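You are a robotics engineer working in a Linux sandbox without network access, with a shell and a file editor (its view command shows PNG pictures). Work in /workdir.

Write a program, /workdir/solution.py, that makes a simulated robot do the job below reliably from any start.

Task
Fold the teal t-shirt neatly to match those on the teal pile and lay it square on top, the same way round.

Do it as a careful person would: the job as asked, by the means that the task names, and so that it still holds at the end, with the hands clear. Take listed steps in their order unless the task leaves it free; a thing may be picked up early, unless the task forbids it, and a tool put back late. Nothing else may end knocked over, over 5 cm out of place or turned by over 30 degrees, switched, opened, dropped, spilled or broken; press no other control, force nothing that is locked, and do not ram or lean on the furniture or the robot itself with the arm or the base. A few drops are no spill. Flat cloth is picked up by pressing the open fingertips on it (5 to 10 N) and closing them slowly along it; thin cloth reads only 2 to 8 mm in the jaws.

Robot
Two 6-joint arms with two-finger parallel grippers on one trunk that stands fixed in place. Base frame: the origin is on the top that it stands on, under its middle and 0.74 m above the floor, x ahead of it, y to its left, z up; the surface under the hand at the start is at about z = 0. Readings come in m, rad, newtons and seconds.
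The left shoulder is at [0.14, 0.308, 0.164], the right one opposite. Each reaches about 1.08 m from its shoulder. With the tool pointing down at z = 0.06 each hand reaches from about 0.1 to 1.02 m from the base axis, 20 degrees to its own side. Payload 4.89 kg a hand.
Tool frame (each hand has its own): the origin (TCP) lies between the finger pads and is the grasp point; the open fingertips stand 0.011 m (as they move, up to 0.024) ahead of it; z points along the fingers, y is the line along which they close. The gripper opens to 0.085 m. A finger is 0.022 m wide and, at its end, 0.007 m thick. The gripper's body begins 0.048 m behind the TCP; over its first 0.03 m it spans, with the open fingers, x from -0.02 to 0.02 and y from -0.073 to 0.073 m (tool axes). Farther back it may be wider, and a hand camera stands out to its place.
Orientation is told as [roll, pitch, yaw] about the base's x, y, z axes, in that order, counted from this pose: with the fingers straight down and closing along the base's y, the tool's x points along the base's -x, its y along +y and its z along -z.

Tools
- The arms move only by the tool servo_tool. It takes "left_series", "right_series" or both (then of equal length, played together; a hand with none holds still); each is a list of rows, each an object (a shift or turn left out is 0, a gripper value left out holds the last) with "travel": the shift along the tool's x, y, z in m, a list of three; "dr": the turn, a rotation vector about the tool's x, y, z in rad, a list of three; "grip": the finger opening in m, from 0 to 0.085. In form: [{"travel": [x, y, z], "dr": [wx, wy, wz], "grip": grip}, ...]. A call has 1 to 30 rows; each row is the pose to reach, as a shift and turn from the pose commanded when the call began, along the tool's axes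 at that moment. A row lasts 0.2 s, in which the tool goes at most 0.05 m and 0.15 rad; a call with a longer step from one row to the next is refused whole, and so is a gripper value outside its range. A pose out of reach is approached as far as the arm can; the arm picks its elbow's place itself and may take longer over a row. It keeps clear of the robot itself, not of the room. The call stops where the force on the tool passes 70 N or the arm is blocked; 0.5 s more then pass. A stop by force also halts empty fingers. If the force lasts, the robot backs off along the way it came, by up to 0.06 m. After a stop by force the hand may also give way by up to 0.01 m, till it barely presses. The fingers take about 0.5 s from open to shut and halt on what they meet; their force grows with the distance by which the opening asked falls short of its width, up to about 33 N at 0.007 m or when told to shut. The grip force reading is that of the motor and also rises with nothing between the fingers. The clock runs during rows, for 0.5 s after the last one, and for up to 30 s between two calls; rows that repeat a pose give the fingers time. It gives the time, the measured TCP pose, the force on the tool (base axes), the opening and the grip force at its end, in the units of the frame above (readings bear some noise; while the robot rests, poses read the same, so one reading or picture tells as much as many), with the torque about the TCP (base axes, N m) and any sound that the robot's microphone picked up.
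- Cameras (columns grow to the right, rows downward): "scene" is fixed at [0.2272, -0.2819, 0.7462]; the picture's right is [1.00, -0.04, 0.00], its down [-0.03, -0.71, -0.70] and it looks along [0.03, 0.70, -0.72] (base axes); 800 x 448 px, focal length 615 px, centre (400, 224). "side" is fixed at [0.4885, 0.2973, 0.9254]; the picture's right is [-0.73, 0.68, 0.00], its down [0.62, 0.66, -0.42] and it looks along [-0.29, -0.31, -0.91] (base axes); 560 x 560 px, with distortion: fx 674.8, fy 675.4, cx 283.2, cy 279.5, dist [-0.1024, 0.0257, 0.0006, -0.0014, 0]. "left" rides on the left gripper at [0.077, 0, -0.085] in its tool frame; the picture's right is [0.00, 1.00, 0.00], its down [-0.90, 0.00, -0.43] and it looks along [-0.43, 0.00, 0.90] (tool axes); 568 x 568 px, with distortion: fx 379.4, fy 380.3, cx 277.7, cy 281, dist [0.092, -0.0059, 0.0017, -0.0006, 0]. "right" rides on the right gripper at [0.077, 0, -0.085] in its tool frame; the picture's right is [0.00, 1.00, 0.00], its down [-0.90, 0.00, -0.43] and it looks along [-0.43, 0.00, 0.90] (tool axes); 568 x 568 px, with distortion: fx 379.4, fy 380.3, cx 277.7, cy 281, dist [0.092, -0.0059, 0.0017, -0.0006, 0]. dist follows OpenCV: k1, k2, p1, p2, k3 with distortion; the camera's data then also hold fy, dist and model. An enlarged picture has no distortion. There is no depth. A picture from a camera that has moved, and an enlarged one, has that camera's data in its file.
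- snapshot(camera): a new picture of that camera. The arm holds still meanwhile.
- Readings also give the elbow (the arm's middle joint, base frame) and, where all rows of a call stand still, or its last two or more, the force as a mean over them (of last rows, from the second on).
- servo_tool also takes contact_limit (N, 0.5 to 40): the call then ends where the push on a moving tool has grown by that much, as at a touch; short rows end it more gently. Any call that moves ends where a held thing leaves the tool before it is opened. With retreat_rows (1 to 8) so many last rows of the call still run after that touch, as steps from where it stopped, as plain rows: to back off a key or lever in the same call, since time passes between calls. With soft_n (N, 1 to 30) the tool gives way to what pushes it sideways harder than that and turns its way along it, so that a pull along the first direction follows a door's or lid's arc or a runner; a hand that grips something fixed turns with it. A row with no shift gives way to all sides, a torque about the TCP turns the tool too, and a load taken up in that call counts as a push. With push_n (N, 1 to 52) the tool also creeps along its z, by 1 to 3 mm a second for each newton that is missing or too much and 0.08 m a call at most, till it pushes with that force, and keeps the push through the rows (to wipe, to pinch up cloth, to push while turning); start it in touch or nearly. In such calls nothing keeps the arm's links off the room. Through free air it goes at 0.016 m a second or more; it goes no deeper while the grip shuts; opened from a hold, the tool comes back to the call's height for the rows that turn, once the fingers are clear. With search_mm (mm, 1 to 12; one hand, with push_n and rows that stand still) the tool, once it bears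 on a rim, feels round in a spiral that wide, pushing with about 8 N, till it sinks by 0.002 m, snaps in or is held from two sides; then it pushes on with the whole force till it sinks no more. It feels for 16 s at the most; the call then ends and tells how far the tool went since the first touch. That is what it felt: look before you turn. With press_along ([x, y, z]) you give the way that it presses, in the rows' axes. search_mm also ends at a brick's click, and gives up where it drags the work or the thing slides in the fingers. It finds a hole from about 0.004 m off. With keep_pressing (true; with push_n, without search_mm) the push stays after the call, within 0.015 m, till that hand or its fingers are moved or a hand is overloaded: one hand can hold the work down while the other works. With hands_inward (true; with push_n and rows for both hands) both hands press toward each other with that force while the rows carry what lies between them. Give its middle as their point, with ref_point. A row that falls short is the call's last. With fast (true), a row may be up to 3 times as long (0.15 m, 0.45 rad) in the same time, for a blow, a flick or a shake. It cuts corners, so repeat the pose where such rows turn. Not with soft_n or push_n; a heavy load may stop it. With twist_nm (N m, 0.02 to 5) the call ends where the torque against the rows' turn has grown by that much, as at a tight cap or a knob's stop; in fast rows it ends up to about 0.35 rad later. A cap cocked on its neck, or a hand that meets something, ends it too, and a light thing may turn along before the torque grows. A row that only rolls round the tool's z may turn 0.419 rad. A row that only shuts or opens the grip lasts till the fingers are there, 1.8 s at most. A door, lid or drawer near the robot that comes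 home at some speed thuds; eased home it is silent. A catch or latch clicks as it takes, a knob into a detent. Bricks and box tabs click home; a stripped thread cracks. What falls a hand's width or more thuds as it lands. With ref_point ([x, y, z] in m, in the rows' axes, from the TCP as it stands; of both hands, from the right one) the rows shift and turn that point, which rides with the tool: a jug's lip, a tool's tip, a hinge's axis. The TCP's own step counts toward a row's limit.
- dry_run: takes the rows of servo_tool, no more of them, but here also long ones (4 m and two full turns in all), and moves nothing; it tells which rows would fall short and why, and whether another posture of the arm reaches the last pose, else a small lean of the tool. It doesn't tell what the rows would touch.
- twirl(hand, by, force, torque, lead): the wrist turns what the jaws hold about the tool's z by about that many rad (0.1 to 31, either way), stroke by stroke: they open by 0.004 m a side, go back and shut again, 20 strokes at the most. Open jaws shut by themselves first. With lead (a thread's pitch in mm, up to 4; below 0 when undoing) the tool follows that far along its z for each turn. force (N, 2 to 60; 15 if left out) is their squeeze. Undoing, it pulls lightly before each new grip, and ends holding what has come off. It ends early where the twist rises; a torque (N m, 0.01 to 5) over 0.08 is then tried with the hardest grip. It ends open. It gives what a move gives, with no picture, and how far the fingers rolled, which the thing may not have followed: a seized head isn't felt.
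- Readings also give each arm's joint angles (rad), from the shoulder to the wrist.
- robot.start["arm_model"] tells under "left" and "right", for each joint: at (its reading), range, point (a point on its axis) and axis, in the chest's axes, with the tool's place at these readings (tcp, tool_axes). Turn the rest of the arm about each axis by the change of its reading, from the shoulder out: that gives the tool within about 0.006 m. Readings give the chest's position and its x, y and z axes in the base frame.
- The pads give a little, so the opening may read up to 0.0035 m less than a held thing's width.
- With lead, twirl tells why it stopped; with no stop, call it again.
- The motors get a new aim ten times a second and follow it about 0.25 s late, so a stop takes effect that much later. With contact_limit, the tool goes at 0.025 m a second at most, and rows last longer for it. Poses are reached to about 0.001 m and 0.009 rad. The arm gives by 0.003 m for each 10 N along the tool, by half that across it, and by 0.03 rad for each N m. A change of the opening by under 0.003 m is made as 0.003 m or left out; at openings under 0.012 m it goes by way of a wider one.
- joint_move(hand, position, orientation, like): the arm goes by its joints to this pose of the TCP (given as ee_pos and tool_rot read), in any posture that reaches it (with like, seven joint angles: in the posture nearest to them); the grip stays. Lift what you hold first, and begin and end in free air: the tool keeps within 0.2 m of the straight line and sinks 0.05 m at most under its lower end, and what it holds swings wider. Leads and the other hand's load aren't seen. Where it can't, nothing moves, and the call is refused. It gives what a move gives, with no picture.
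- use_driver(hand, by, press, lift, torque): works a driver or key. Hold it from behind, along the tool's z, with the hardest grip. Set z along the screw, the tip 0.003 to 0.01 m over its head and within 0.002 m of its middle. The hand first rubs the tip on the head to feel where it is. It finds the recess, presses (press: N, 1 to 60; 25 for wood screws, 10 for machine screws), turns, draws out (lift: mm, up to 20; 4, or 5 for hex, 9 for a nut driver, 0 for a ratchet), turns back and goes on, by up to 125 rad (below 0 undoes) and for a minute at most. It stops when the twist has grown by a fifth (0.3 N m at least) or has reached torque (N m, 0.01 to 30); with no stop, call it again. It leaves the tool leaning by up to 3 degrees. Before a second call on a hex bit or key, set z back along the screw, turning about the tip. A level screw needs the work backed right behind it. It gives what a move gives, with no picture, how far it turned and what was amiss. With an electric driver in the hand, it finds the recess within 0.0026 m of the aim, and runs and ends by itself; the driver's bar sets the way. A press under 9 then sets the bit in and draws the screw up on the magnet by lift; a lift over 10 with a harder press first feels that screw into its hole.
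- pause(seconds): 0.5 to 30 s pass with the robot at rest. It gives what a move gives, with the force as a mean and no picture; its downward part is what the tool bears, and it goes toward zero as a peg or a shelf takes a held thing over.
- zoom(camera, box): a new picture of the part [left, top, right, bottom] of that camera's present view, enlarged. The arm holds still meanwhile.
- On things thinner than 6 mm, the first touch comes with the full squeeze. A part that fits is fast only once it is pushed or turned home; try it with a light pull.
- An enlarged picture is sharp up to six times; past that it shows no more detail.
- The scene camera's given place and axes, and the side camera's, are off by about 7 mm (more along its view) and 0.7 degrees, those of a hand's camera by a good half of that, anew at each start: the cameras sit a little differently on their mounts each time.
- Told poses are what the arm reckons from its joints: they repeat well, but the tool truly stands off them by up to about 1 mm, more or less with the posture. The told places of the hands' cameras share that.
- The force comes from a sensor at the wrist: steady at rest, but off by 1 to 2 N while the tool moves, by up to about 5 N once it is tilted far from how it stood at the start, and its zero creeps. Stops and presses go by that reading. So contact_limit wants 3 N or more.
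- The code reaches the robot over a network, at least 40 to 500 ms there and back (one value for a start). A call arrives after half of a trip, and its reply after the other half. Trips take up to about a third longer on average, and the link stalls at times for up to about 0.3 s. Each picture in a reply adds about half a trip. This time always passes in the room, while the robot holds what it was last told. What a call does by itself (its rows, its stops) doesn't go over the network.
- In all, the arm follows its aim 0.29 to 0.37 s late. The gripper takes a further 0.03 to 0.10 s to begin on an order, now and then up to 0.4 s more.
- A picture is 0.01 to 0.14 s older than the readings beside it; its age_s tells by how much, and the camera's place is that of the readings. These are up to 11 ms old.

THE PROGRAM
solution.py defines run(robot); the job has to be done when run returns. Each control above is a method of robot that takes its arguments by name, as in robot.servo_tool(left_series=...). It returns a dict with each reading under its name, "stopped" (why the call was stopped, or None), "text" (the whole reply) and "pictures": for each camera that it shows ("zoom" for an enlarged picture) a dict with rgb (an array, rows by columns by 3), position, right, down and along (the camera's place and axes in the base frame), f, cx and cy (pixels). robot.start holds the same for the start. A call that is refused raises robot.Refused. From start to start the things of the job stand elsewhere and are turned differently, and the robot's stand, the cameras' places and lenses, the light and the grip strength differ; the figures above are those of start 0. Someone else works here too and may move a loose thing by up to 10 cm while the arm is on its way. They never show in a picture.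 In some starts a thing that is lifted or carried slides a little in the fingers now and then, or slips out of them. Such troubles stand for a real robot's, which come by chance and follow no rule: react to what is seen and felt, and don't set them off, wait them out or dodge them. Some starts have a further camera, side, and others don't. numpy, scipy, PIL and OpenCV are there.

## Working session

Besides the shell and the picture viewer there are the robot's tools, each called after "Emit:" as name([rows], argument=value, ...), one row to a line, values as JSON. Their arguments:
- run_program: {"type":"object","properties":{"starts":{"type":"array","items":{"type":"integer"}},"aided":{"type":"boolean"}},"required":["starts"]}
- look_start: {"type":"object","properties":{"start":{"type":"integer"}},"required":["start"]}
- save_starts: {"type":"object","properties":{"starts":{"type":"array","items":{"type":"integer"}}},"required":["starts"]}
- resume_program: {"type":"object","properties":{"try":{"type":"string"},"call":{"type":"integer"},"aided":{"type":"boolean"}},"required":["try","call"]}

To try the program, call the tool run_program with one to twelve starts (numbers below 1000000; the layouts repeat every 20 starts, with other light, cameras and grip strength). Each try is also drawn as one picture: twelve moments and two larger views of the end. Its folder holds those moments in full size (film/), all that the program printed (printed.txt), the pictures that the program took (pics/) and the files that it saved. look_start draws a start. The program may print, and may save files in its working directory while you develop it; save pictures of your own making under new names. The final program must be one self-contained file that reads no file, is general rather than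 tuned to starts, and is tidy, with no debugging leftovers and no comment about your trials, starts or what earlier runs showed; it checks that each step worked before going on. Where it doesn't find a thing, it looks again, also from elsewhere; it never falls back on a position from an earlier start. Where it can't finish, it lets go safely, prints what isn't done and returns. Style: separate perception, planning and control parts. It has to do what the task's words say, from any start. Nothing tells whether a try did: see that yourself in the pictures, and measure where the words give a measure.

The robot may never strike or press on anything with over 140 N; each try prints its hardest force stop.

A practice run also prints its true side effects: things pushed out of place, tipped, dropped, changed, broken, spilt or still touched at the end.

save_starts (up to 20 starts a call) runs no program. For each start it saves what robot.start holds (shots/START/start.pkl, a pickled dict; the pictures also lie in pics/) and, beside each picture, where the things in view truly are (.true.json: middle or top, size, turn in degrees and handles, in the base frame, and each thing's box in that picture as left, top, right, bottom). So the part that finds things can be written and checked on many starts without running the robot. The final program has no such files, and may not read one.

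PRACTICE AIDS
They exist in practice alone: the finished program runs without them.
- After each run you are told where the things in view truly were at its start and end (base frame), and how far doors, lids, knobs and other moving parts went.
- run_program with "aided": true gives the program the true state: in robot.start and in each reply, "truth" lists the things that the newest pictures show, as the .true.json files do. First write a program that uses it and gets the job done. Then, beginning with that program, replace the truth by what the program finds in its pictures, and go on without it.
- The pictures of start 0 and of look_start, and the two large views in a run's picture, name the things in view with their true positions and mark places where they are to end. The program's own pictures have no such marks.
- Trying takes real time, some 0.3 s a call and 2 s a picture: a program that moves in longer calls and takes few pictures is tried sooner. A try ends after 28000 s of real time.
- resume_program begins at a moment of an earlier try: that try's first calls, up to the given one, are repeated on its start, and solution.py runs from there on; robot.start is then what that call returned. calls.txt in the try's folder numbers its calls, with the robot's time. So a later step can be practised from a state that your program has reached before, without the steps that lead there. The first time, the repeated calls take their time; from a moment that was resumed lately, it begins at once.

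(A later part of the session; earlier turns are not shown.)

Emit:
run_program(starts=[904,915,907,912,1011,1005,1019,1006,802,809,810,800], aided=true)

```text
start 904: the program ran to its end; ended at 175 s after 107 calls; force stops 0; side effects: none; picture: runs/018_start904/film.png
truly, at the start (base frame, m): teal t-shirt middle [0.344, 0.246, 0.026], its own corners (two of the hem, then the upper outer ends) [[0.284, 0.247, 0.006], [0.328, 0.279, 0.002], [0.34, 0.211, 0.001], [0.402, 0.38, 0.007]], the middle of its top edge [0.396, 0.265, 0.002], 20% lying open; folded teal t-shirt middle [0.31, -0.231, 0.031], turned -91.0 degrees; folded teal t-shirt middle [0.32, -0.241, 0.01], turned -94.0 degrees
truly, at the end (base frame, m): teal t-shirt middle [0.294, -0.232, 0.055], its own corners (two of the hem, then the upper outer ends) [[0.405, -0.179, 0.051], [0.421, -0.264, 0.054], [0.289, -0.181, 0.067], [0.328, -0.266, 0.051]], the middle of its top edge [0.397, -0.227, 0.052], 27% lying open; folded teal t-shirt middle [0.31, -0.231, 0.031], turned -91.0 degrees; folded teal t-shirt middle [0.32, -0.241, 0.01], turned -94.0 degrees
The shirt lies folded on the pile.

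start 915: the program ran to its end; ended at 185 s after 114 calls; force stops 0; side effects: club tee is still touched; picture: runs/018_start915/film.png
truly, at the start (base frame, m): teal t-shirt middle [0.361, 0.245, 0.026], its own corners (two of the hem, then the upper outer ends) [[0.312, 0.211, 0.006], [0.328, 0.263, 0.002], [0.378, 0.214, 0.001], [0.33, 0.388, 0.007]], the middle of its top edge [0.393, 0.291, 0.002], 20% lying open
truly, at the end (base frame, m): teal t-shirt middle [0.181, -0.203, 0.054], its own corners (two of the hem, then the upper outer ends) [[0.257, -0.098, 0.059], [0.288, -0.195, 0.052], [0.164, -0.161, 0.056], [0.228, -0.228, 0.046]], the middle of its top edge [0.288, -0.155, 0.054], 27% lying open; folded teal t-shirt middle [0.185, -0.202, 0.031], turned -68.0 degrees; folded teal t-shirt middle [0.198, -0.202, 0.01], turned -71.0 degrees
The shirt lies folded on the pile.

start 907: the program ran to its end; ended at 174 s after 105 calls; force stops 0; side effects: none; picture: runs/018_start907/film.png
truly, at the start (base frame, m): teal t-shirt middle [0.272, 0.033, 0.026], its own corners (two of the hem, then the upper outer ends) [[0.213, 0.025, 0.006], [0.25, 0.063, 0.002], [0.273, -0.002, 0.001], [0.307, 0.175, 0.007]], the middle of its top edge [0.32, 0.06, 0.002], 21% lying open
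truly, at the end (base frame, m): teal t-shirt middle [0.304, -0.333, 0.053], its own corners (two of the hem, then the upper outer ends) [[0.389, -0.241, 0.052], [0.428, -0.329, 0.052], [0.292, -0.282, 0.061], [0.34, -0.364, 0.046]], the middle of its top edge [0.405, -0.294, 0.057], 27% lying open; folded teal t-shirt middle [0.316, -0.326, 0.031], turned -72.0 degrees; folded teal t-shirt middle [0.33, -0.323, 0.01], turned -75.0 degrees
The shirt lies folded on the pile.

start 912: the program ran to its end; ended at 175 s after 107 calls; force stops 0; side effects: none; picture: runs/018_start912/film.png
truly, at the start (base frame, m): teal t-shirt middle [0.233, 0.065, 0.026], its own corners (two of the hem, then the upper outer ends) [[0.173, 0.062, 0.006], [0.214, 0.097, 0.002], [0.23, 0.03, 0.001], [0.282, 0.202, 0.007]], the middle of its top edge [0.283, 0.087, 0.002], 20% lying open
truly, at the end (base frame, m): teal t-shirt middle [0.336, -0.406, 0.052], its own corners (two of the hem, then the upper outer ends) [[0.472, -0.387, 0.05], [0.436, -0.468, 0.051], [0.342, -0.355, 0.056], [0.355, -0.454, 0.047]], the middle of its top edge [0.435, -0.437, 0.053], 29% lying open; folded teal t-shirt middle [0.341, -0.41, 0.031], turned -103.0 degrees; folded teal t-shirt middle [0.348, -0.423, 0.01], turned -106.0 degrees
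The shirt lies folded on the pile.

start 1011: the program ran to its end; ended at 180 s after 106 calls; force stops 0; side effects: none; picture: runs/018_start1011/film.png
truly, at the start (base frame, m): teal t-shirt middle [0.302, 0.189, 0.026], its own corners (two of the hem, then the upper outer ends) [[0.26, 0.145, 0.006], [0.266, 0.199, 0.002], [0.324, 0.162, 0.001], [0.241, 0.322, 0.007]], the middle of its top edge [0.323, 0.24, 0.002], 21% lying open; folded teal t-shirt middle [0.292, -0.238, 0.031], turned -99.0 degrees
truly, at the end (base frame, m): teal t-shirt middle [0.279, -0.232, 0.053], its own corners (two of the hem, then the upper outer ends) [[0.397, -0.2, 0.05], [0.386, -0.293, 0.056], [0.283, -0.189, 0.063], [0.292, -0.279, 0.048]], the middle of its top edge [0.383, -0.257, 0.047], 28% lying open; folded teal t-shirt middle [0.292, -0.238, 0.031], turned -99.0 degrees; folded teal t-shirt middle [0.3, -0.254, 0.01], turned -102.0 degrees
The shirt lies folded on the pile.

start 1005: the program ran to its end; ended at 171 s after 107 calls; force stops 0; side effects: none; picture: runs/018_start1005/film.png
truly, at the start (base frame, m): teal t-shirt middle [0.272, 0.06, 0.026], its own corners (two of the hem, then the upper outer ends) [[0.214, 0.048, 0.006], [0.248, 0.089, 0.002], [0.276, 0.026, 0.001], [0.298, 0.204, 0.007]], the middle of its top edge [0.319, 0.091, 0.002], 20% lying open
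truly, at the end (base frame, m): teal t-shirt middle [0.288, -0.406, 0.055], its own corners (two of the hem, then the upper outer ends) [[0.411, -0.37, 0.061], [0.4, -0.456, 0.052], [0.274, -0.366, 0.063], [0.304, -0.449, 0.046]], the middle of its top edge [0.388, -0.411, 0.066], 27% lying open; folded teal t-shirt middle [0.302, -0.407, 0.031], turned -94.0 degrees; folded teal t-shirt middle [0.311, -0.42, 0.01], turned -97.0 degrees
The shirt lies folded on the pile.

start 1019: the program ran to its end; ended at 226 s after 109 calls; force stops 0; side effects: none; picture: runs/018_start1019/film.png
truly, at the start (base frame, m): teal t-shirt middle [0.365, 0.271, 0.026], its own corners (two of the hem, then the upper outer ends) [[0.306, 0.27, 0.006], [0.348, 0.304, 0.002], [0.362, 0.236, 0.001], [0.418, 0.407, 0.007]], the middle of its top edge [0.417, 0.291, 0.002], 20% lying open; folded teal t-shirt middle [0.267, -0.168, 0.031], turned -83.0 degrees; folded teal t-shirt middle [0.281, -0.17, 0.01], turned -86.0 degrees
truly, at the end (base frame, m): teal t-shirt middle [0.245, -0.168, 0.051], its own corners (two of the hem, then the upper outer ends) [[0.358, -0.094, 0.056], [0.387, -0.201, 0.049], [0.238, -0.125, 0.054], [0.26, -0.197, 0.046]], the middle of its top edge [0.347, -0.157, 0.048], 30% lying open; folded teal t-shirt middle [0.267, -0.168, 0.031], turned -83.0 degrees; folded teal t-shirt middle [0.281, -0.17, 0.01], turned -86.0 degrees
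The shirt lies folded on the pile.

start 1006: the program ran to its end; ended at 183 s after 107 calls; force stops 0; side effects: none; picture: runs/018_start1006/film.png
truly, at the start (base frame, m): teal t-shirt middle [0.351, 0.257, 0.026], its own corners (two of the hem, then the upper outer ends) [[0.309, 0.215, 0.006], [0.316, 0.269, 0.002], [0.373, 0.23, 0.001], [0.296, 0.392, 0.007]], the middle of its top edge [0.374, 0.308, 0.002], 20% lying open; folded teal t-shirt middle [0.297, -0.156, 0.031], turned -64.0 degrees; folded teal t-shirt middle [0.309, -0.158, 0.01], turned -66.0 degrees
truly, at the end (base frame, m): teal t-shirt middle [0.287, -0.162, 0.054], its own corners (two of the hem, then the upper outer ends) [[0.372, -0.063, 0.054], [0.417, -0.14, 0.051], [0.258, -0.122, 0.074], [0.323, -0.18, 0.054]], the middle of its top edge [0.377, -0.115, 0.052], 28% lying open; folded teal t-shirt middle [0.296, -0.156, 0.031], turned -64.0 degrees; folded teal t-shirt middle [0.309, -0.158, 0.01], turned -66.0 degrees
The shirt lies folded on the pile.

start 802: the program ran to its end; ended at 189 s after 103 calls; force stops 0; side effects: none; picture: runs/018_start802/film.png
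truly, at the start (base frame, m): teal t-shirt middle [0.361, 0.224, 0.026], its own corners (two of the hem, then the upper outer ends) [[0.306, 0.203, 0.006], [0.334, 0.249, 0.002], [0.37, 0.19, 0.001], [0.365, 0.37, 0.007]], the middle of its top edge [0.403, 0.261, 0.002], 20% lying open; folded teal t-shirt middle [0.359, -0.25, 0.031], turned -118.0 degrees; folded teal t-shirt middle [0.364, -0.257, 0.01], turned -121.0 degrees
truly, at the end (base frame, m): teal t-shirt middle [0.342, -0.241, 0.052], its own corners (two of the hem, then the upper outer ends) [[0.476, -0.252, 0.052], [0.434, -0.337, 0.055], [0.366, -0.197, 0.055], [0.351, -0.294, 0.048]], the middle of its top edge [0.437, -0.292, 0.052], 29% lying open; folded teal t-shirt middle [0.359, -0.25, 0.031], turned -118.0 degrees; folded teal t-shirt middle [0.364, -0.257, 0.01], turned -121.0 degrees
The shirt lies folded on the pile.

start 809: the program ran to its end; ended at 215 s after 107 calls; force stops 0; side effects: none; picture: runs/018_start809/film.png
truly, at the start (base frame, m): teal t-shirt middle [0.271, 0.184, 0.026], its own corners (two of the hem, then the upper outer ends) [[0.213, 0.169, 0.006], [0.245, 0.212, 0.002], [0.276, 0.15, 0.001], [0.289, 0.329, 0.007]], the middle of its top edge [0.315, 0.217, 0.002], 20% lying open
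truly, at the end (base frame, m): teal t-shirt middle [0.309, -0.345, 0.053], its own corners (two of the hem, then the upper outer ends) [[0.433, -0.356, 0.05], [0.39, -0.423, 0.048], [0.33, -0.302, 0.062], [0.327, -0.404, 0.049]], the middle of its top edge [0.405, -0.394, 0.049], 27% lying open; folded teal t-shirt middle [0.318, -0.351, 0.031], turned -117.0 degrees; folded teal t-shirt middle [0.323, -0.358, 0.01], turned -120.0 degrees
The shirt lies folded on the pile.

start 810: the program ran to its end; ended at 191 s after 111 calls; force stops 0; side effects: none; picture: runs/018_start810/film.png
truly, at the start (base frame, m): teal t-shirt middle [0.27, 0.218, 0.026], its own corners (two of the hem, then the upper outer ends) [[0.218, 0.188, 0.006], [0.238, 0.238, 0.002], [0.284, 0.186, 0.001], [0.249, 0.362, 0.007]], the middle of its top edge [0.304, 0.261, 0.002], 20% lying open; folded teal t-shirt middle [0.216, -0.146, 0.031], turned -84.0 degrees; folded teal t-shirt middle [0.23, -0.149, 0.01], turned -87.0 degrees
truly, at the end (base frame, m): teal t-shirt middle [0.2, -0.144, 0.053], its own corners (two of the hem, then the upper outer ends) [[0.315, -0.107, 0.068], [0.324, -0.169, 0.054], [0.186, -0.098, 0.067], [0.225, -0.183, 0.048]], the middle of its top edge [0.298, -0.145, 0.052], 27% lying open; folded teal t-shirt middle [0.216, -0.146, 0.031], turned -84.0 degrees; folded teal t-shirt middle [0.23, -0.149, 0.01], turned -87.0 degrees
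The shirt lies folded on the pile.

start 800: the program ran to its end; ended at 205 s after 108 calls; force stops 0; side effects: none; picture: runs/018_start800/film.png
truly, at the start (base frame, m): teal t-shirt middle [0.268, 0.213, 0.026], its own corners (two of the hem, then the upper outer ends) [[0.223, 0.173, 0.006], [0.233, 0.226, 0.002], [0.288, 0.184, 0.001], [0.22, 0.351, 0.007]], the middle of its top edge [0.294, 0.262, 0.002], 20% lying open
truly, at the end (base frame, m): teal t-shirt middle [0.215, -0.204, 0.054], its own corners (two of the hem, then the upper outer ends) [[0.297, -0.112, 0.056], [0.318, -0.193, 0.056], [0.197, -0.157, 0.065], [0.257, -0.233, 0.046]], the middle of its top edge [0.312, -0.155, 0.054], 27% lying open; folded teal t-shirt middle [0.231, -0.193, 0.031], turned -65.0 degrees; folded teal t-shirt middle [0.244, -0.195, 0.01], turned -68.0 degrees
The shirt lies folded on the pile.
```

```bash
cd /workdir; ls runs | tail -30; cat dev/exp18.py; cat dev/stereo.py; wc -l dev/src/*.py
```

```text
015_start414
015_start415
015_start418
015_start419
015_start431
016_start500
016_start503
016_start509
016_start519
016_start602
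016_start605
016_start611
016_start615
016_start704
016_start707
016_start710
016_start713
017_start311
018_start1005
018_start1006
018_start1011
018_start1019
018_start800
018_start802
018_start809
018_start810
018_start904
018_start907
018_start912
018_start915
from common import *
B={'tmax':400,'setbacks':2,'peek':False,'why':0.004}
V=[{'HEM_SHORT':0.058,'PACKET_GRIP':(0.078,0.058),'STROKE':0.06},{'HEM_SHORT':0.052,'PACKET_GRIP':(0.078,0.048)},{'HEM_SHORT':0.056,'PACKET_GRIP':(0.085,0.052)}]
def run(robot):
    j,s=begin(robot,lambda k:{**B,**V[k//100%3]})
    def f():
        j.work(); peek(j)
        for wipe in (0,0.015):
            for side in(1,-1): j.perform(j.planner.pat(side,wipe))
            peek(j)
    guarded(j,f)
"""stereo.py N rundirs: height of the laid shirt over the pile's top"""
import sys,pickle,glob; sys.path[:0]=['/workdir/dev','/workdir/dev/src']
from evalrun import *
def hmap(r,c=0.001):
    k=int(r.split('start')[1]); x,y,a=PILES[k%20]; P=Placement((x,y),np.radians(a-90))
    D=[pickle.load(open(f,'rb')) for f in sorted(glob.glob(r+'/*oblique.pkl'))]; V=[View(d['pic'],d['offset']) for d in D]
    u,dd=np.meshgrid(np.arange(-.14,.14,c),np.arange(-.15,.15,c)); W=P.world(np.stack([u,dd],-1)); zs=np.arange(0.03,0.11,0.001); S=[]
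    G=[np.log(v.rgb[...,1:].mean(-1).astype(np.float32)+5) for v in V]; G=[np.clip(cv2.GaussianBlur(g,(0,0),0.7)-cv2.GaussianBlur(g,(0,0),3),-.03,.03) for g in G]
    B=lambda x:cv2.GaussianBlur(x,(0,0),5)
    for z in zs:
        I=[v.resampled(g,W,z)[0] for v,g in zip(V,G)]; N=[np.sqrt(B(i*i))+1e-5 for i in I]
        S.append(np.mean([B(I[a]*I[b])/N[a]/N[b] for a,b in itertools.combinations(range(len(I)),2)],0))
    S=np.array(S); H=zs[S.argmax(0)]-0.041; ok=(S.max(0)>0.3)&(tealness(V[0].resampled(V[0].rgb,W,0.06)[0])>-1)
    im=cv2.applyColorMap(np.uint8(np.clip(H/0.05,0,1)*255),cv2.COLORMAP_TURBO)[...,::-1].copy(); im[~ok]=0
    m=ok&(abs(u)<0.085)&(abs(dd)<0.09); print(r,len(V),'h pct 5,50,95',np.round(1000*np.percentile(H[m],[5,50,95])),'sd %.1f'%(1000*H[m].std()),'ok %.2f'%(m.sum()/170/180))
    I=lambda p:(int((p[0]+.14)/c),int((p[1]+.15)/c)); cv2.rectangle(im,I((-.1075,-.122)),I((.1075,.122)),(255,255,255),1); cv2.putText(im,r[5:],(3,14),0,0.45,(255,255,255),1)
    return im
if __name__=='__main__': montage([hmap(f) for f in sys.argv[2:]],int(sys.argv[1]))
  247 dev/src/arms.py
   86 dev/src/basics.py
  108 dev/src/driver.py
  206 dev/src/job.py
  111 dev/src/moves.py
  330 dev/src/planner.py
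  250 dev/src/shapes.py
  132 dev/src/vision.py
 1470 total
```

```bash
cd /workdir; cat dev/src/planner.py dev/src/job.py
```

```text
from moves import *
# ======================================================================================================
# Planning: the steps of the job
# ======================================================================================================


class Planner:
    """Turns what was seen into plans that begin where the hands are."""

    CAMERA = np.array([0.077, 0.0, -0.096])
    CAMERA_AXES = np.array([[0.0, 1.0, 0.0], [-0.903, 0.0, -0.43], [-0.43, 0.0, 0.903]]).T
    # Places (x, y, z, roll, pitch, yaw) where an idle hand is out of the way
    PARKS = {LEFT: [(0.36, 0.62, 0.4, 0, -0.8, -1.3), (0.5, 0.47, 0.55, 0, -0.5, 0), (0.35, 0.38, 0.6, 0, -0.8, 1.0)],
             RIGHT: [(0.35, -0.45, 0.45, 0, 0, 0), (0.35, -0.38, 0.6, 0, -0.8, -1.0)]}
    WIDTH, BULGE = 0.202, 0.008
    DIP, STROKE = 0.006, 0.05
    HEM_SHORT = 0.058
    PACKET_GRIP = 0.078, 0.058
    AHEAD = 0.012

    def __init__(self, cell, poses, can_follow):
        self.cell, self.poses, self.can_follow = cell, poses, can_follow

    def choose(self, build, *choices, enough=0.0, first=None):
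        """The cheapest plan over all combinations of choices; one that costs less than enough ends the search."""
        def attempt(choice, ahead):
            moves = Moves(self.cell, self.poses, ahead)
            build(moves, *choice)
            return self.cell.plan(moves), choice

        def workable(plan):
            return plan.margin > 0.02 or self.can_follow(plan)

        options = []
        for choice in itertools.product(*choices):
            options.append(attempt(choice, first))
            if options[-1][0].cost < enough and workable(options[-1][0]):
                return options[-1][0]
        best = min(options, key=lambda option: option[0].cost)[1]
        options += [attempt(best, h) for h in HANDS if h != first]
        plans = sorted((plan for plan, _ in options if plan.margin > -0.012), key=lambda plan: plan.cost)
        for plan in plans[:8]:
            if plan.cost >= enough and workable(plan):
                return plan
        if not plans or plans[0].margin < 0:
            raise Setback("the arms have no room")
        return plans[0]

    # Where things go

    def beside_pile(self, shirt, outline, margin):
        """Moves a placement to the left till an outline is clear of the pile."""
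        while covers(self.cell.pile, shirt.world(traced(outline)), margin).any():
            shirt = Placement(shirt.origin + (0, 0.005), shirt.angle)
        return shirt

    def layout(self):
        """Where the shirt is to lie face down: one crease near the wall, and the collar to the right,
        with room for a finger between it and the pile."""
        shirt = Placement((min(self.cell.wall - 0.068, 0.62) - FOLDED[0] / 2, -0.12), np.pi / 2)
        return self.beside_pile(shirt, [(-0.1, -0.025), (0.1, -0.025)] + SLEEVE + FLANK, 0.02)

    def diagonal(self):
        """Where the right hand is to lay its sleeve down when the shirt is doubled along a diagonal."""
        sleeve = np.array([min(self.cell.wall - 0.053, 0.64), -0.2])
        shirt = Placement(sleeve + (-0.222, 0.114), 0.77)
        outline = np.vstack([sided(SLEEVE[:2], -1), COLLAR, SLEEVE])
        return sleeve + self.beside_pile(shirt, outline, 0.015).origin - shirt.origin

    def midway(self):
        """An x well clear of both the robot and the wall."""
        return min(self.cell.wall - 0.2, 0.46)

    # Looking

    def viewpoint(self, hand, region, other=None, yaws=(0, -0.35, 0.35, -0.7, 0.7), shift=(0, 0), lowest=0.51):
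        """Goal from which a hand's camera best sees places on the table; other is the other hand's place."""
        middle = np.r_[(region.min(0) + region.max(0)) / 2, 0]
        back, height, pitch, yaw = np.array(list(itertools.product(
            np.arange(-3, 4) * 0.04, np.arange(lowest, 0.72, 0.05), np.arange(-3, 7) * 0.1, yaws))).T
        cameras = middle + np.c_[shift[X] - back, np.full_like(back, shift[Y]), height]
        axes = tool_axes(np.c_[0 * yaw, pitch, yaw])
        tips = np.c_[cameras - axes @ self.CAMERA, 0 * yaw, pitch, yaw, np.full_like(yaw, OPEN)]
        local = (np.c_[region, np.zeros(len(region))] - cameras[:, None]) @ (axes @ self.CAMERA_AXES)
        across, down = local[..., 0] / local[..., 2], local[..., 1] / local[..., 2]
        beyond = np.max([np.abs(across) - 0.66, -0.66 - down, down - 0.1, 0 * down], axis=(0, 2))
        room, ends = self.cell.room(hand, tips_to_tcp(tips))
        if other is not None:
            others = self.cell.room(HANDS[hand == LEFT], tips_to_tcp(np.array([other])))[1]
            room = np.minimum(room, self.cell.between(ends, others))
        cost = 30 * beyond + 6 * (back / height) ** 2 + 2 * height + 0.3 * yaw ** 2 + 300 * np.maximum(0.03 - room, 0)
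        return dict(at=tips[cost.argmin()], firm=60, load=0)

    def look(self, left_region, right_region, shift=(0, 0), **limits):
        """Each camera goes over its region; shift moves the left one aside."""
        left = self.viewpoint(LEFT, left_region, shift=shift, **limits)
        goals = {LEFT: left, RIGHT: self.viewpoint(RIGHT, right_region, left["at"], **limits)}
        return self.choose(lambda moves: moves.travel(goals).wait())

    def glance(self, yaw, height):
        """Both cameras look at the table ahead of them, turned by a yaw."""
        regions = [(self.cell.wall - 0.2, y) + rectangle((0.1, 0.1)) for y in (0.2, -0.2)]
        return self.look(*regions, yaws=(yaw,), lowest=height)

    # Unfolding

    def _trail(self, moves, y, yaw):
        """The right hand hangs the shirt at a y and trails its lowest corner onto the table."""
        x = self.midway()
        moves.surcharge += 60 * (0.3 - y)
        moves.to({RIGHT: dict(at=(x, y - 0.1, 0.45), yaw=(moves.at(RIGHT)[YAW] + yaw) / 2, pitch=-0.3, firm=2),
                  LEFT: dict(at=(0.40, 0.66, 0.42), yaw=0, pitch=-0.2, firm=1)}, step=0.09, curved=True)
        moves.to({RIGHT: dict(at=(x, y, 0.62), yaw=yaw, pitch=-0.7)}, step=0.06).wait(2)
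        moves.to({RIGHT: dict(at=(x, y - 0.12, 0.50))}, rows=4)
        view = self.viewpoint(LEFT, (x, y - 0.05) + rectangle((0.22, 0.3)), yaws=(-0.4,), lowest=0.41)
        moves.to({RIGHT: dict(at=(x, y - 0.38, 0.36), pitch=-0.4), LEFT: view}, rows=7, step=0.08).wait()

    def hang(self, tip, yaw, mirrored=False):
        """The right hand picks the shirt up by a tip and trails it with a yaw; a sleeve that lies
        mirrored is given another half turn."""
        across = tip.angle + np.pi / 2
        anchor = tip.place - 0.022 * direction(tip.angle) - 0.025 * direction(across)
        grasps = {RIGHT: Grasp(anchor, across, 0.05, 0.006)}

        def hang(moves, y, flip, park):
            moves.surcharge = 60 * (flip != mirrored)
            moves.pinch(grasps, self.cell.yaws(grasps, [flip]), {LEFT: dict(at=park, firm=1)}, firm=12).cut()
            moves.to({RIGHT: dict(at=(*(moves.at(RIGHT)[:2] + (0.44, 0.1)) / 2, 0.2), firm=2)}, step=0.07)
            self._trail(moves, y, yaw)

        return self.choose(hang, (0.28, 0.2, 0.12), (0, 1), self.PARKS[LEFT], first=LEFT)

    def hang_again(self, yaw):
        return self.choose(self._trail, (0.28, 0.2, 0.12), [yaw])

    def take_tail(self, tip):
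        """The left hand takes the trailing corner, and both hands hold the shirt up, still slack."""
        grasps = {LEFT: Grasp(tip.place - 0.03 * direction(tip.angle), tip.angle, 0.05, 0.002, press=8)}
        span = np.clip(np.linalg.norm(np.r_[grasps[LEFT].anchor, 0] - tcp_to_tips(self.poses[RIGHT])[:3]), 0.3, 0.5)
        x, y = self.diagonal() - (0.25, 0)

        def take(moves, flip):
            yaws = self.cell.yaws(grasps, [flip])
            moves.surcharge = 5 * abs(yaws[LEFT] - tip.angle + np.pi / 2 + 0.5)
            moves.pinch(grasps, yaws).to({LEFT: dict(z=0.12)}, step=0.06)
            moves.to({LEFT: dict(at=(x, y + span, 0.4), yaw=yaws[LEFT] + wrap(np.pi / 2 - tip.angle), pitch=0),
                      RIGHT: dict(at=(x, y, 0.4), pitch=-0.4, yaw=0.7)}, step=0.06)

        return self.choose(take, (0, 1))

    def lay_diagonal(self):
        """Lays the taut shirt out, doubled along the line between the hands; the right one lets go and looks."""
        x, y = self.diagonal()
        region = np.array([(x, y), (x - 0.3, y + 0.08), (x - 0.38, y + 0.35), (x - 0.1, y + 0.45)])

        def lay(moves):
            moves.to({h: dict(at=(x - 0.35, moves.at(h)[Y], 0.34), load=0.3) for h in HANDS}, rows=4).wait()
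            moves.to({h: dict(at=(x, moves.at(h)[Y], 0.02), pitch=-0.2, load=0) for h in HANDS}, rows=10)
            moves.release({RIGHT: -np.pi / 2})
            moves.travel({RIGHT: self.viewpoint(RIGHT, region, moves.at(LEFT))}).wait()

        return self.choose(lay)

    # Folding

    def fold_far_side(self, by_collar, by_hem, side):
        """Hangs the shirt by the shoulder, where the crease is to be, and by the hem corner of the same side,
        and lays it down toward the wall with that side folded over. by_collar and by_hem place the shirt;
        by_hem is None where the left hand holds the hem corner already."""
        anchors = {RIGHT: np.array([self.WIDTH / 2 - 0.017, 0.04]),
                   LEFT: np.subtract(HEM, (0.03, 0.02) if by_hem else 0.021)}
        grasps = {RIGHT: Grasp(by_collar.world(anchors[RIGHT] * (side, 1)), by_collar.angle + side * np.pi / 2,
                               0.04, 0.0, press=8)}
        if by_hem:
            grasps[LEFT] = Grasp(by_hem.world(anchors[LEFT] * (side, 1)), by_hem.angle + side * np.pi / 2, 0.05)
        turns = {h: wrap((side > 0) * np.pi - (grasps[h].angle if h in grasps else np.pi / 2)) for h in HANDS}
        goal = self.layout()
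        ends = {h: goal.world(anchors[h] * (-1, 1) - (0, 0.004 * (h == LEFT))) for h in HANDS}
        lengths = {LEFT: anchors[LEFT][0] + HALF_WIDTH, RIGHT: anchors[RIGHT][0] + TIP[0]}
        heights = {h: np.array([lengths[RIGHT] + 0.05, 0.04]) + anchors[h][0] - anchors[RIGHT][0] for h in HANDS}
        crease, flap = goal.origin[X] + self.WIDTH / 2, anchors[LEFT][0] - self.WIDTH / 2 - self.BULGE

        def lay(moves, lag, lean, *flips):
            moves.surcharge = 300 * (0.055 - lag) + 40 * lean
            yaws = self.cell.yaws(grasps, flips)
            if by_hem:
                moves.pinch({LEFT: grasps[LEFT]}, yaws)
            idle = None if by_hem else {LEFT: dict(roll=moves.lean(LEFT, -np.pi / 2, 0.4))}
            moves.pinch({RIGHT: grasps[RIGHT]}, yaws, idle)
            moves.to({h: dict(z=0.08, pitch=0) for h in HANDS}, rows=2).cut()
            x = ends[RIGHT][X] - lengths[RIGHT] - lag
            starts = {h: np.array([x + 0.02 * (h == LEFT), ends[h][Y], heights[h][0]]) for h in HANDS}
            moves.to({h: dict(at=(0.38, *starts[h][1:] - (0, 0.1)), yaw=moves.at(h)[YAW] + turns[h], roll=0)
                      for h in HANDS}, step=0.07, turn=0.2)
            moves.to({h: dict(at=(0.34, *starts[h][1:] + (0, 0.02)), load=lengths[h]) for h in HANDS}, rows=3)
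            moves.to({h: dict(at=starts[h] + (0.02, 0, 0.01)) for h in HANDS}, step=0.04)
            moves.to({h: dict(at=starts[h]) for h in HANDS}, rows=2).cut()
            moves.drag(ends, lengths, 0.0, heights, lag, (0, lean), 11)
            for share, arch in ((0.5, 0.9), (0.85, 0.55), (1, 0)):
                moves.to({LEFT: dict(at=(crease - share * flap, ends[LEFT][Y], 0.012 + arch * flap),
                                     roll=moves.lean(LEFT, 0, 0.45)),
                          RIGHT: dict(at=(*ends[RIGHT] - (0.006, 0), 0.014))}, rows=2, step=0.06)
            moves.wait().cut().release({LEFT: np.pi, RIGHT: 0}, 0.04, pleat=RIGHT)

        return self.choose(lay, (0.055, 0.035, 0.015), (0.1, 0.3), *[(0, 1)] * len(grasps), enough=30)

    def fold_near_side(self, near, far):
        """Pulls the open side straight and folds it over, parallel to the far crease."""
        sleeve, hem, outward = np.array([0.24, 0.118]), np.subtract(HEM, 0.02), far.angle + np.pi / 2
        grasps = {LEFT: Grasp(near.hem.world(hem), outward, 0.04),
                  RIGHT: Grasp(near.sleeve.world(sleeve), outward, 0.04)}
        middle, corner = far.local(near.collar.origin)[0], far.local(grasps[LEFT].anchor)
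        straight = {LEFT: corner, RIGHT: np.array([middle, corner[1] - hem[1]]) + sleeve}
        width = 0.8 * self.WIDTH + 0.4 * middle
        heights = {LEFT: 0.014, RIGHT: 0.025}
        ends = {h: np.r_[far.world((2 * width - u + self.BULGE, d)), heights[h]] for h, (u, d) in straight.items()}

        def fold(moves, lean, *flips):
            moves.surcharge = 50 * (0.45 - lean)
            moves.pinch(grasps, self.cell.yaws(grasps, flips))
            moves.to({h: dict(at=(*far.world(straight[h]), 0.02)) for h in HANDS}, step=0.015)
            moves.fold(ends, outward, 7, lean)

        return self.choose(fold, (0.45, 0.25, 0.1), (0, 1), (0, 1))

    def fold_hem(self, strip):
        """Folds the hem up to just short of the collar: turning the packet over shifts it the rest of the way."""
        box, anchors = strip.box, [corner - (np.sign(corner[0]) * 0.03, 0.02) for corner in strip.hem_corners()]
        crease = (np.mean(anchors, 0)[1] - strip.size[1] / 2 + self.HEM_SHORT) / 2

        def fold(moves, skew, lean, order, *flips):
            moves.surcharge = 50 * (0.45 - lean) + 40 * skew
            places = dict(zip(HANDS, anchors[::order]))
            grasps = {h: Grasp(box.world((u, d)), box.angle + (h == RIGHT) * skew * np.sign(u), 0.04, press=9)
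                      for h, (u, d) in places.items()}
            moves.pinch(grasps, self.cell.yaws(grasps, flips))
            ends = {h: np.r_[box.world((u + 0.004 * np.sign(u), 2 * crease - d)), 0.022] for h, (u, d) in places.items()}
            moves.fold(ends, box.angle, 12, lean)

        return self.choose(fold, (0, 0.4, 0.8), (0.45, 0.2), (1, -1), (0, 1), (0, 1), enough=35)

    def lay_on_pile(self, packet):
        """Takes the packet by its shoulders, so that it turns over as it hangs, and lays it face up on the pile."""
        box, pile, (aside, inset) = packet.box, self.cell.pile, self.PACKET_GRIP
        edge, outward, forward = packet.shoulders(aside), box.angle + np.pi, pile.angle + np.pi
        length, turn = packet.size[1] / 2 + edge - inset, wrap(pile.angle - outward)
        top, sides, d = length + 0.015, {LEFT: 1, RIGHT: -1}, inset - edge
        grasps = {h: Grasp(box.world((side * aside, d)), outward, inset + 0.018, 0.007, press=8, bite=0.005)
                  for h, side in sides.items()}
        apart = {h: side * (aside + 0.002) for h, side in sides.items()}
        ends = {h: pile.world((-apart[h] - 0.003, d - self.AHEAD)) for h in HANDS}

        def lay(moves, late, leans, flip, tilt):
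            moves.surcharge = 4000 * late + 40 * abs(leans[0] - leans[1]) + 30 * tilt + 30 * (1 - flip)
            moves.steadiness = 25
            yaws = self.cell.yaws(grasps, (1, flip))
            pitches = {h: (0.4 * (h == RIGHT) - tilt) * np.cos(box.angle - np.pi / 2 - yaws[h]) for h in HANDS}
            moves.pinch(grasps, yaws, pitches=pitches)
            for z in np.linspace(0.25, 1, 4) * (top + 0.02):
                moves.to({h: dict(at=(*box.world((apart[h], d + 0.8 * sag(z, length))), z), roll=0) for h in HANDS}, 2)
            moves.cut()
            first = np.mean([moves.at(h)[:2] for h in HANDS], 0)
            last = np.mean(list(ends.values()), 0) - (length - late) * direction(forward)
            bend = (first + last) / 2 + (0.1, 0)
            for share in np.linspace(0, 1, 15)[1:]:
                eased = (1 - np.cos(np.pi * share)) / 2
                turned, z = turn * min(1.25 * eased, 1), PILE_HEIGHT + top + 0.02 * np.sin(np.pi * share)
                frame = Placement((1 - eased) ** 2 * first + 2 * eased * (1 - eased) * bend + eased ** 2 * last,
                                  box.angle + turned)
                moves.to({h: dict(at=(*frame.world((apart[h], 0)), z), yaw=yaws[h] + turned, load=length,
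                                  roll=moves.lean(h, outward, leans[0] * eased, yaws[h])) for h in HANDS}, step=0.08)
            moves.wait().cut()
            moves.drag(ends, dict.fromkeys(HANDS, length), forward, dict.fromkeys(HANDS, (top, 0.022)), -late,
                       -np.array(leans), 9, PILE_HEIGHT)
            moves.wait().cut().release(dict.fromkeys(HANDS, forward), self.STROKE, dip=self.DIP)

        return self.choose(lay, (0, 0.012, 0.025), [(0.4, 0.45), (0.6, 0.45), (0.4, 0.15)], (1, 0), (0.2, 0.4, 0.6),
                           enough=33)

    def pat(self, side, wipe=0.0):
        """A hand pats down one corner of the laid shirt's folded end."""
        pile = self.cell.pile

        def pat(moves, hand, turn, flip, park):
            grasp, other = Grasp(pile.world((0.06 * side, 0.075)), pile.angle + turn, 0.05), HANDS[hand == LEFT]
            yaw = self.cell.yaws({hand: grasp}, [flip])[hand]
            moves.surcharge = 10 * (turn == 0)
            moves.travel({hand: dict(at=(*grasp.anchor, PILE_HEIGHT + 0.09, 0, 0, yaw, grasp.opening), firm=2),
                          other: dict(at=self.PARKS[other][park], firm=1)})
            moves.to({hand: dict(z=PILE_HEIGHT + 0.04)}).to({hand: dict(z=PILE_HEIGHT + 0.011)}, rows=3).wait()
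            moves.to({hand: dict(at=grasp.anchor + wipe * pile.axes[1])}, rows=2).cut()
            moves.to({hand: dict(z=PILE_HEIGHT + 0.09)}, rows=3)

        return self.choose(pat, HANDS[::-1], (np.pi / 2, 0), (0, 1), (1, 0), enough=20)

    # Starting over

    def pluck(self):
        """A hand lifts what lies on the pile, by its middle."""
        pile = self.cell.pile
        grasp = Grasp(pile.world((-0.025, -0.03)), pile.angle + np.pi / 2, 0.05, 0.0, 8, PILE_HEIGHT + 0.018)

        def pluck(moves, hand, flip, park):
            grasps, other = {hand: grasp}, HANDS[hand == LEFT]
            moves.pinch(grasps, self.cell.yaws(grasps, [flip]), {other: dict(at=self.PARKS[other][park], firm=1)})
            moves.to({hand: dict(z=0.3)})

        return self.choose(pluck, HANDS, (0, 1), (0, 1))

    def put_down(self, hand):
        """One hand lays what it holds on the free part of the table, the held part to the left."""
        x, other = self.midway(), HANDS[hand == LEFT]
        y = self.beside_pile(Placement((x, 0.0), np.pi / 2), [(0.12, -0.08), (-0.12, -0.08)], 0.03).origin[Y]

        def down(moves, yaw, park):
            moves.to({other: dict(grip=OPEN, load=0)}, rows=2).travel({other: dict(at=park, firm=1)})
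            moves.to({hand: dict(z=max(moves.at(hand)[Z], 0.3), roll=0, load=0, firm=1)}, step=0.06)
            moves.to({hand: dict(at=(x, y, 0.52), yaw=yaw, pitch=-0.4)}, step=0.06, curved=True).wait(2)
            moves.to({hand: dict(at=(x, y + 0.12, 0.16))}, step=0.06)
            moves.to({hand: dict(at=(x, y + 0.3, 0.016), pitch=0)}, rows=5)
            moves.release({hand: np.pi / 2})

        return self.choose(down, (0.35, 0.0, 0.8), self.PARKS[other])

    def open_hands(self):
        def release(moves):
            moves.to({h: dict(grip=0.05) for h in HANDS}, rows=3)
            moves.to({h: dict(z=max(moves.at(h)[Z], Moves.HOVER), roll=0) for h in HANDS})

        return self.choose(release)
from driver import *
# ======================================================================================================
# Control: the job
# ======================================================================================================

HEAP, HALF, STRIP, PACKET, PILED = range(5)


class Job:
    """Looks, decides what the shirt needs next, and has it done."""

    STEPS = 20
    EDGE_HEIGHTS = 0.005, 0.005, 0.007, 0.012, 0.012
    HANGING_YAWS = 0.35, 0.75, 0.1

    def __init__(self, robot):
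        self.robot, self.driver = robot, Driver(robot)
        self.cell = Cell(robot.start, min(find_wall(View(robot.start["pictures"][h]) for h in HANDS), default=0.6))
        self.planner = Planner(self.cell, self.driver.poses, self.driver.can_follow)
        self.region = np.array([[0.14, -0.1], [0.14, 0.5], [0.58, -0.1], [0.58, 0.5]])
        self.stage, self.offsets = HEAP, None

    # Moving

    def perform(self, plan, blob=None):
        """Plays a plan. Before a pinch the cloth must still lie as in blob; shut fingers must hold some."""
        for piece in plan.pieces:
            trouble = self.driver.play(piece.poses, **piece.options)
            if trouble:
                raise Setback(trouble)
            for hand in HANDS:
                if piece.poses[hand][-1, GRIP] == 0 and not self.driver.holds(hand, piece.thickness):
                    raise Setback(f"the {hand} hand has no hold of the shirt")
            for hand in piece.watch if blob else ():
                pose = self.driver.poses[hand]
                if abs(pose[PITCH]) < 0.75 and blob.mismatch(self.view(hand), pose[:2]) > 0.5:
                    raise Setback("the shirt has moved")

    def let_go(self):
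        """Frees both hands, laying down first whatever hangs from them."""
        high = [h for h in HANDS if self.driver.holds(h) and self.driver.poses[h][Z] > 0.12]
        try:
            if high:
                self.stage = HEAP
                self.perform(self.planner.put_down(high[0]))
            elif any(self.driver.poses[h][GRIP] < 0.03 for h in HANDS):
                self.perform(self.planner.open_hands())
        except (Setback, self.robot.Refused):
            self.driver.open_in_place()

    # Looking

    def picture(self, hand):
        return self.robot.snapshot(camera=hand)["pictures"][hand]

    def view(self, hand):
        return View(self.picture(hand), self.offsets[hand])

    def calibrate(self):
        """Finds how the hand cameras sit, and then the wall, from a few views of the table."""
        shots = [(hand, self.robot.start["pictures"][hand]) for hand in HANDS]
        for yaw, height in ((0.9, 0.3), (0, 0.55), (-0.9, 0.36)):
            self.perform(self.planner.glance(yaw, height))
            shots += [(hand, self.picture(hand)) for hand in HANDS]
        self.offsets = camera_offsets(shots, self.cell.wall)
        walls = find_wall(View(picture, self.offsets[hand]) for hand, picture in shots)
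        self.cell.wall = np.median(walls or self.cell.wall)

    def pile_region(self):
        if self.cell.pile:
            return self.cell.pile.world(rectangle(FOLDED, 0.04))
        return np.array([[0.1, -0.55], [0.1, 0], [0.55, -0.55], [0.55, 0]])

    def shirt_in(self, hand):
        blobs = teal_blobs(self.view(hand), self.EDGE_HEIGHTS[self.stage], self.cell.pile)
        return blobs[0] if blobs else None

    def survey(self):
        """Looks from above till the pile is known and the whole shirt is in view; returns its blob, if any.
        Where the shirt hides a part of the pile, the pile's last place is kept."""
        blob = None
        for shift in ((0, 0), (0, 0), (0, -0.2), (0, 0.2), (0.15, 0), (-0.1, 0)):
            self.perform(self.planner.look(self.region + ((0, 0) if blob else shift),
                                           self.pile_region() + ((0, 0) if self.cell.pile else shift)))
            self.cell.pile = find_pile(self.view(RIGHT)) or self.cell.pile
            blob = self.cell.pile and self.shirt_in(LEFT)
            if blob:
                self.region = blob.surroundings(0.03 if blob.whole else 0.1)
                if blob.whole:
                    break
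        if not self.cell.pile:
            raise Setback("the pile is not to be seen")
        return blob

    # Steps

    def hang(self, blob):
        """Hangs the shirt by a sleeve if one shows, else by the tip that lies most freely on the table."""
        sleeve = OpenSleeve(blob)
        if sleeve.shirt.score > 0.8:
            return self.perform(self.planner.hang(sleeve.tip, self.HANGING_YAWS[0], sleeve.side > 0), blob)
        self.perform(self.planner.look(self.region, self.pile_region(), (0, 0.25 if blob.centre[Y] < 0.3 else -0.2)))
        tips = flat_tips(blob, self.shirt_in(LEFT) or blob)
        tips = [tip for tip in tips if not covers(self.cell.pile, tip.place, 0.04)]
        if not tips:
            raise Setback("the shirt shows no corner")
        return self.perform(self.planner.hang(tips[0], self.HANGING_YAWS[0]), blob)

    def find_tail(self):
        """The corner of the hanging shirt that trails on the table; it is trailed anew till it lies open."""
        for yaw in (*self.HANGING_YAWS[1:], None):
            tail, x = self.shirt_in(LEFT), self.driver.poses[RIGHT][X]
            if not tail or not tail.tips():
                raise Setback("no corner trails on the table")
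            tip = max(tail.tips(), key=lambda tip: tip.place[Y] - 0.3 * abs(tip.place[X] - x))
            if yaw is None or Corner(tail, tip).open:
                return tip
            self.perform(self.planner.hang_again(yaw))

    def unfold(self, blob):
        """Opens the heap out between a sleeve and the opposite hem corner, and folds its far side."""
        self.stage = HEAP
        self.hang(blob)
        self.perform(self.planner.take_tail(self.find_tail()))
        if not 0.44 < self.driver.pull_taut() < 0.62:
            raise Setback("the hands do not hold opposite corners")
        self.perform(self.planner.lay_diagonal())
        blob = self.shirt_in(RIGHT)
        sleeve = blob and OpenSleeve(blob)
        if not sleeve or not sleeve.found:
            self.perform(self.planner.put_down(LEFT))
            raise Setback("no sleeve lies open")
        if sleeve.side < 0:
            raise Setback("the sleeve is in the wrong hand")
        self.fold_far_side(blob, sleeve.shirt, None, sleeve.side)

    def fold_far_side(self, blob, by_collar, by_hem, side):
        self.perform(self.planner.fold_far_side(by_collar, by_hem, side), blob)
        self.stage = HALF
        self.region = self.planner.layout().world([(-0.12, -0.03), (-0.12, 0.51), (0.2, 0.51), (0.3, 0.11)])

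    def fold_near_side(self, blob, near, far):
        self.stage, self.region = STRIP, far.world(rectangle((FOLDED[0], LENGTH), 0.03) + (FOLDED[0] / 2, LENGTH / 2))
        self.perform(self.planner.fold_near_side(near, far), blob)

    def fold_hem(self, strip):
        self.stage = PACKET
        self.region = strip.box.world(rectangle(FOLDED, 0.03) + (0, (FOLDED[1] - strip.size[1]) / 2))
        self.perform(self.planner.fold_hem(strip), strip.blob)

    def lay_on_pile(self, packet):
        self.perform(self.planner.lay_on_pile(packet), packet.blob)
        self.stage = PILED

    def advance(self, blob):
        """Does the next step for the shirt as it lies on the table."""
        bundle, face_down = Bundle(blob), blob.ink() is None
        if self.stage >= PACKET and face_down and bundle.is_packet:
            return self.lay_on_pile(bundle)
        if self.stage >= STRIP and face_down and bundle.is_strip:
            return self.fold_hem(bundle)
        near = max((OpenSide(blob, side) for side in (1, -1)),
                   key=lambda near: near.found + near.shirt.score + 0.2 * (near.side > 0 and face_down))
        if not near.found:
            return self.unfold(blob)
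        far = FarCrease(blob, near) if self.stage >= HALF and face_down and near.side > 0 else None
        if far and far.neat:
            return self.fold_near_side(blob, near, far.line)
        return self.fold_far_side(blob, near.collar, near.hem, near.side)

    def inspect(self):
        """Moves the hands clear and looks at the pile; a shirt that does not lie neatly is taken off again."""
        self.perform(self.planner.look(self.region, self.pile_region()))
        if not Piled(self.view(RIGHT), self.cell.pile).neat:
            self.stage = HEAP
            self.perform(self.planner.pluck())
            raise Setback("the shirt does not lie neatly on the pile")

    def step(self):
        """One step toward the end; True once the shirt lies neatly on the pile."""
        if self.offsets is None:
            self.calibrate()
        blob = self.survey() if self.stage < PILED else None
        if blob:
            self.advance(blob)
        elif self.stage < PACKET:
            raise Setback("the shirt is not to be seen")
        if blob and self.stage < PILED:
            return False
        self.inspect()
        return True

    def work(self):
        for _ in range(self.STEPS):
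            try:
                if self.step():
                    print("The shirt lies folded on the pile.")
                    return
            except (Setback, self.robot.Refused) as trouble:
                print("Letting go and looking again:", trouble)
                self.let_go()
        print("Not done: the shirt is not folded and laid on the pile.")


def run(robot):
    Job(robot).work()
```

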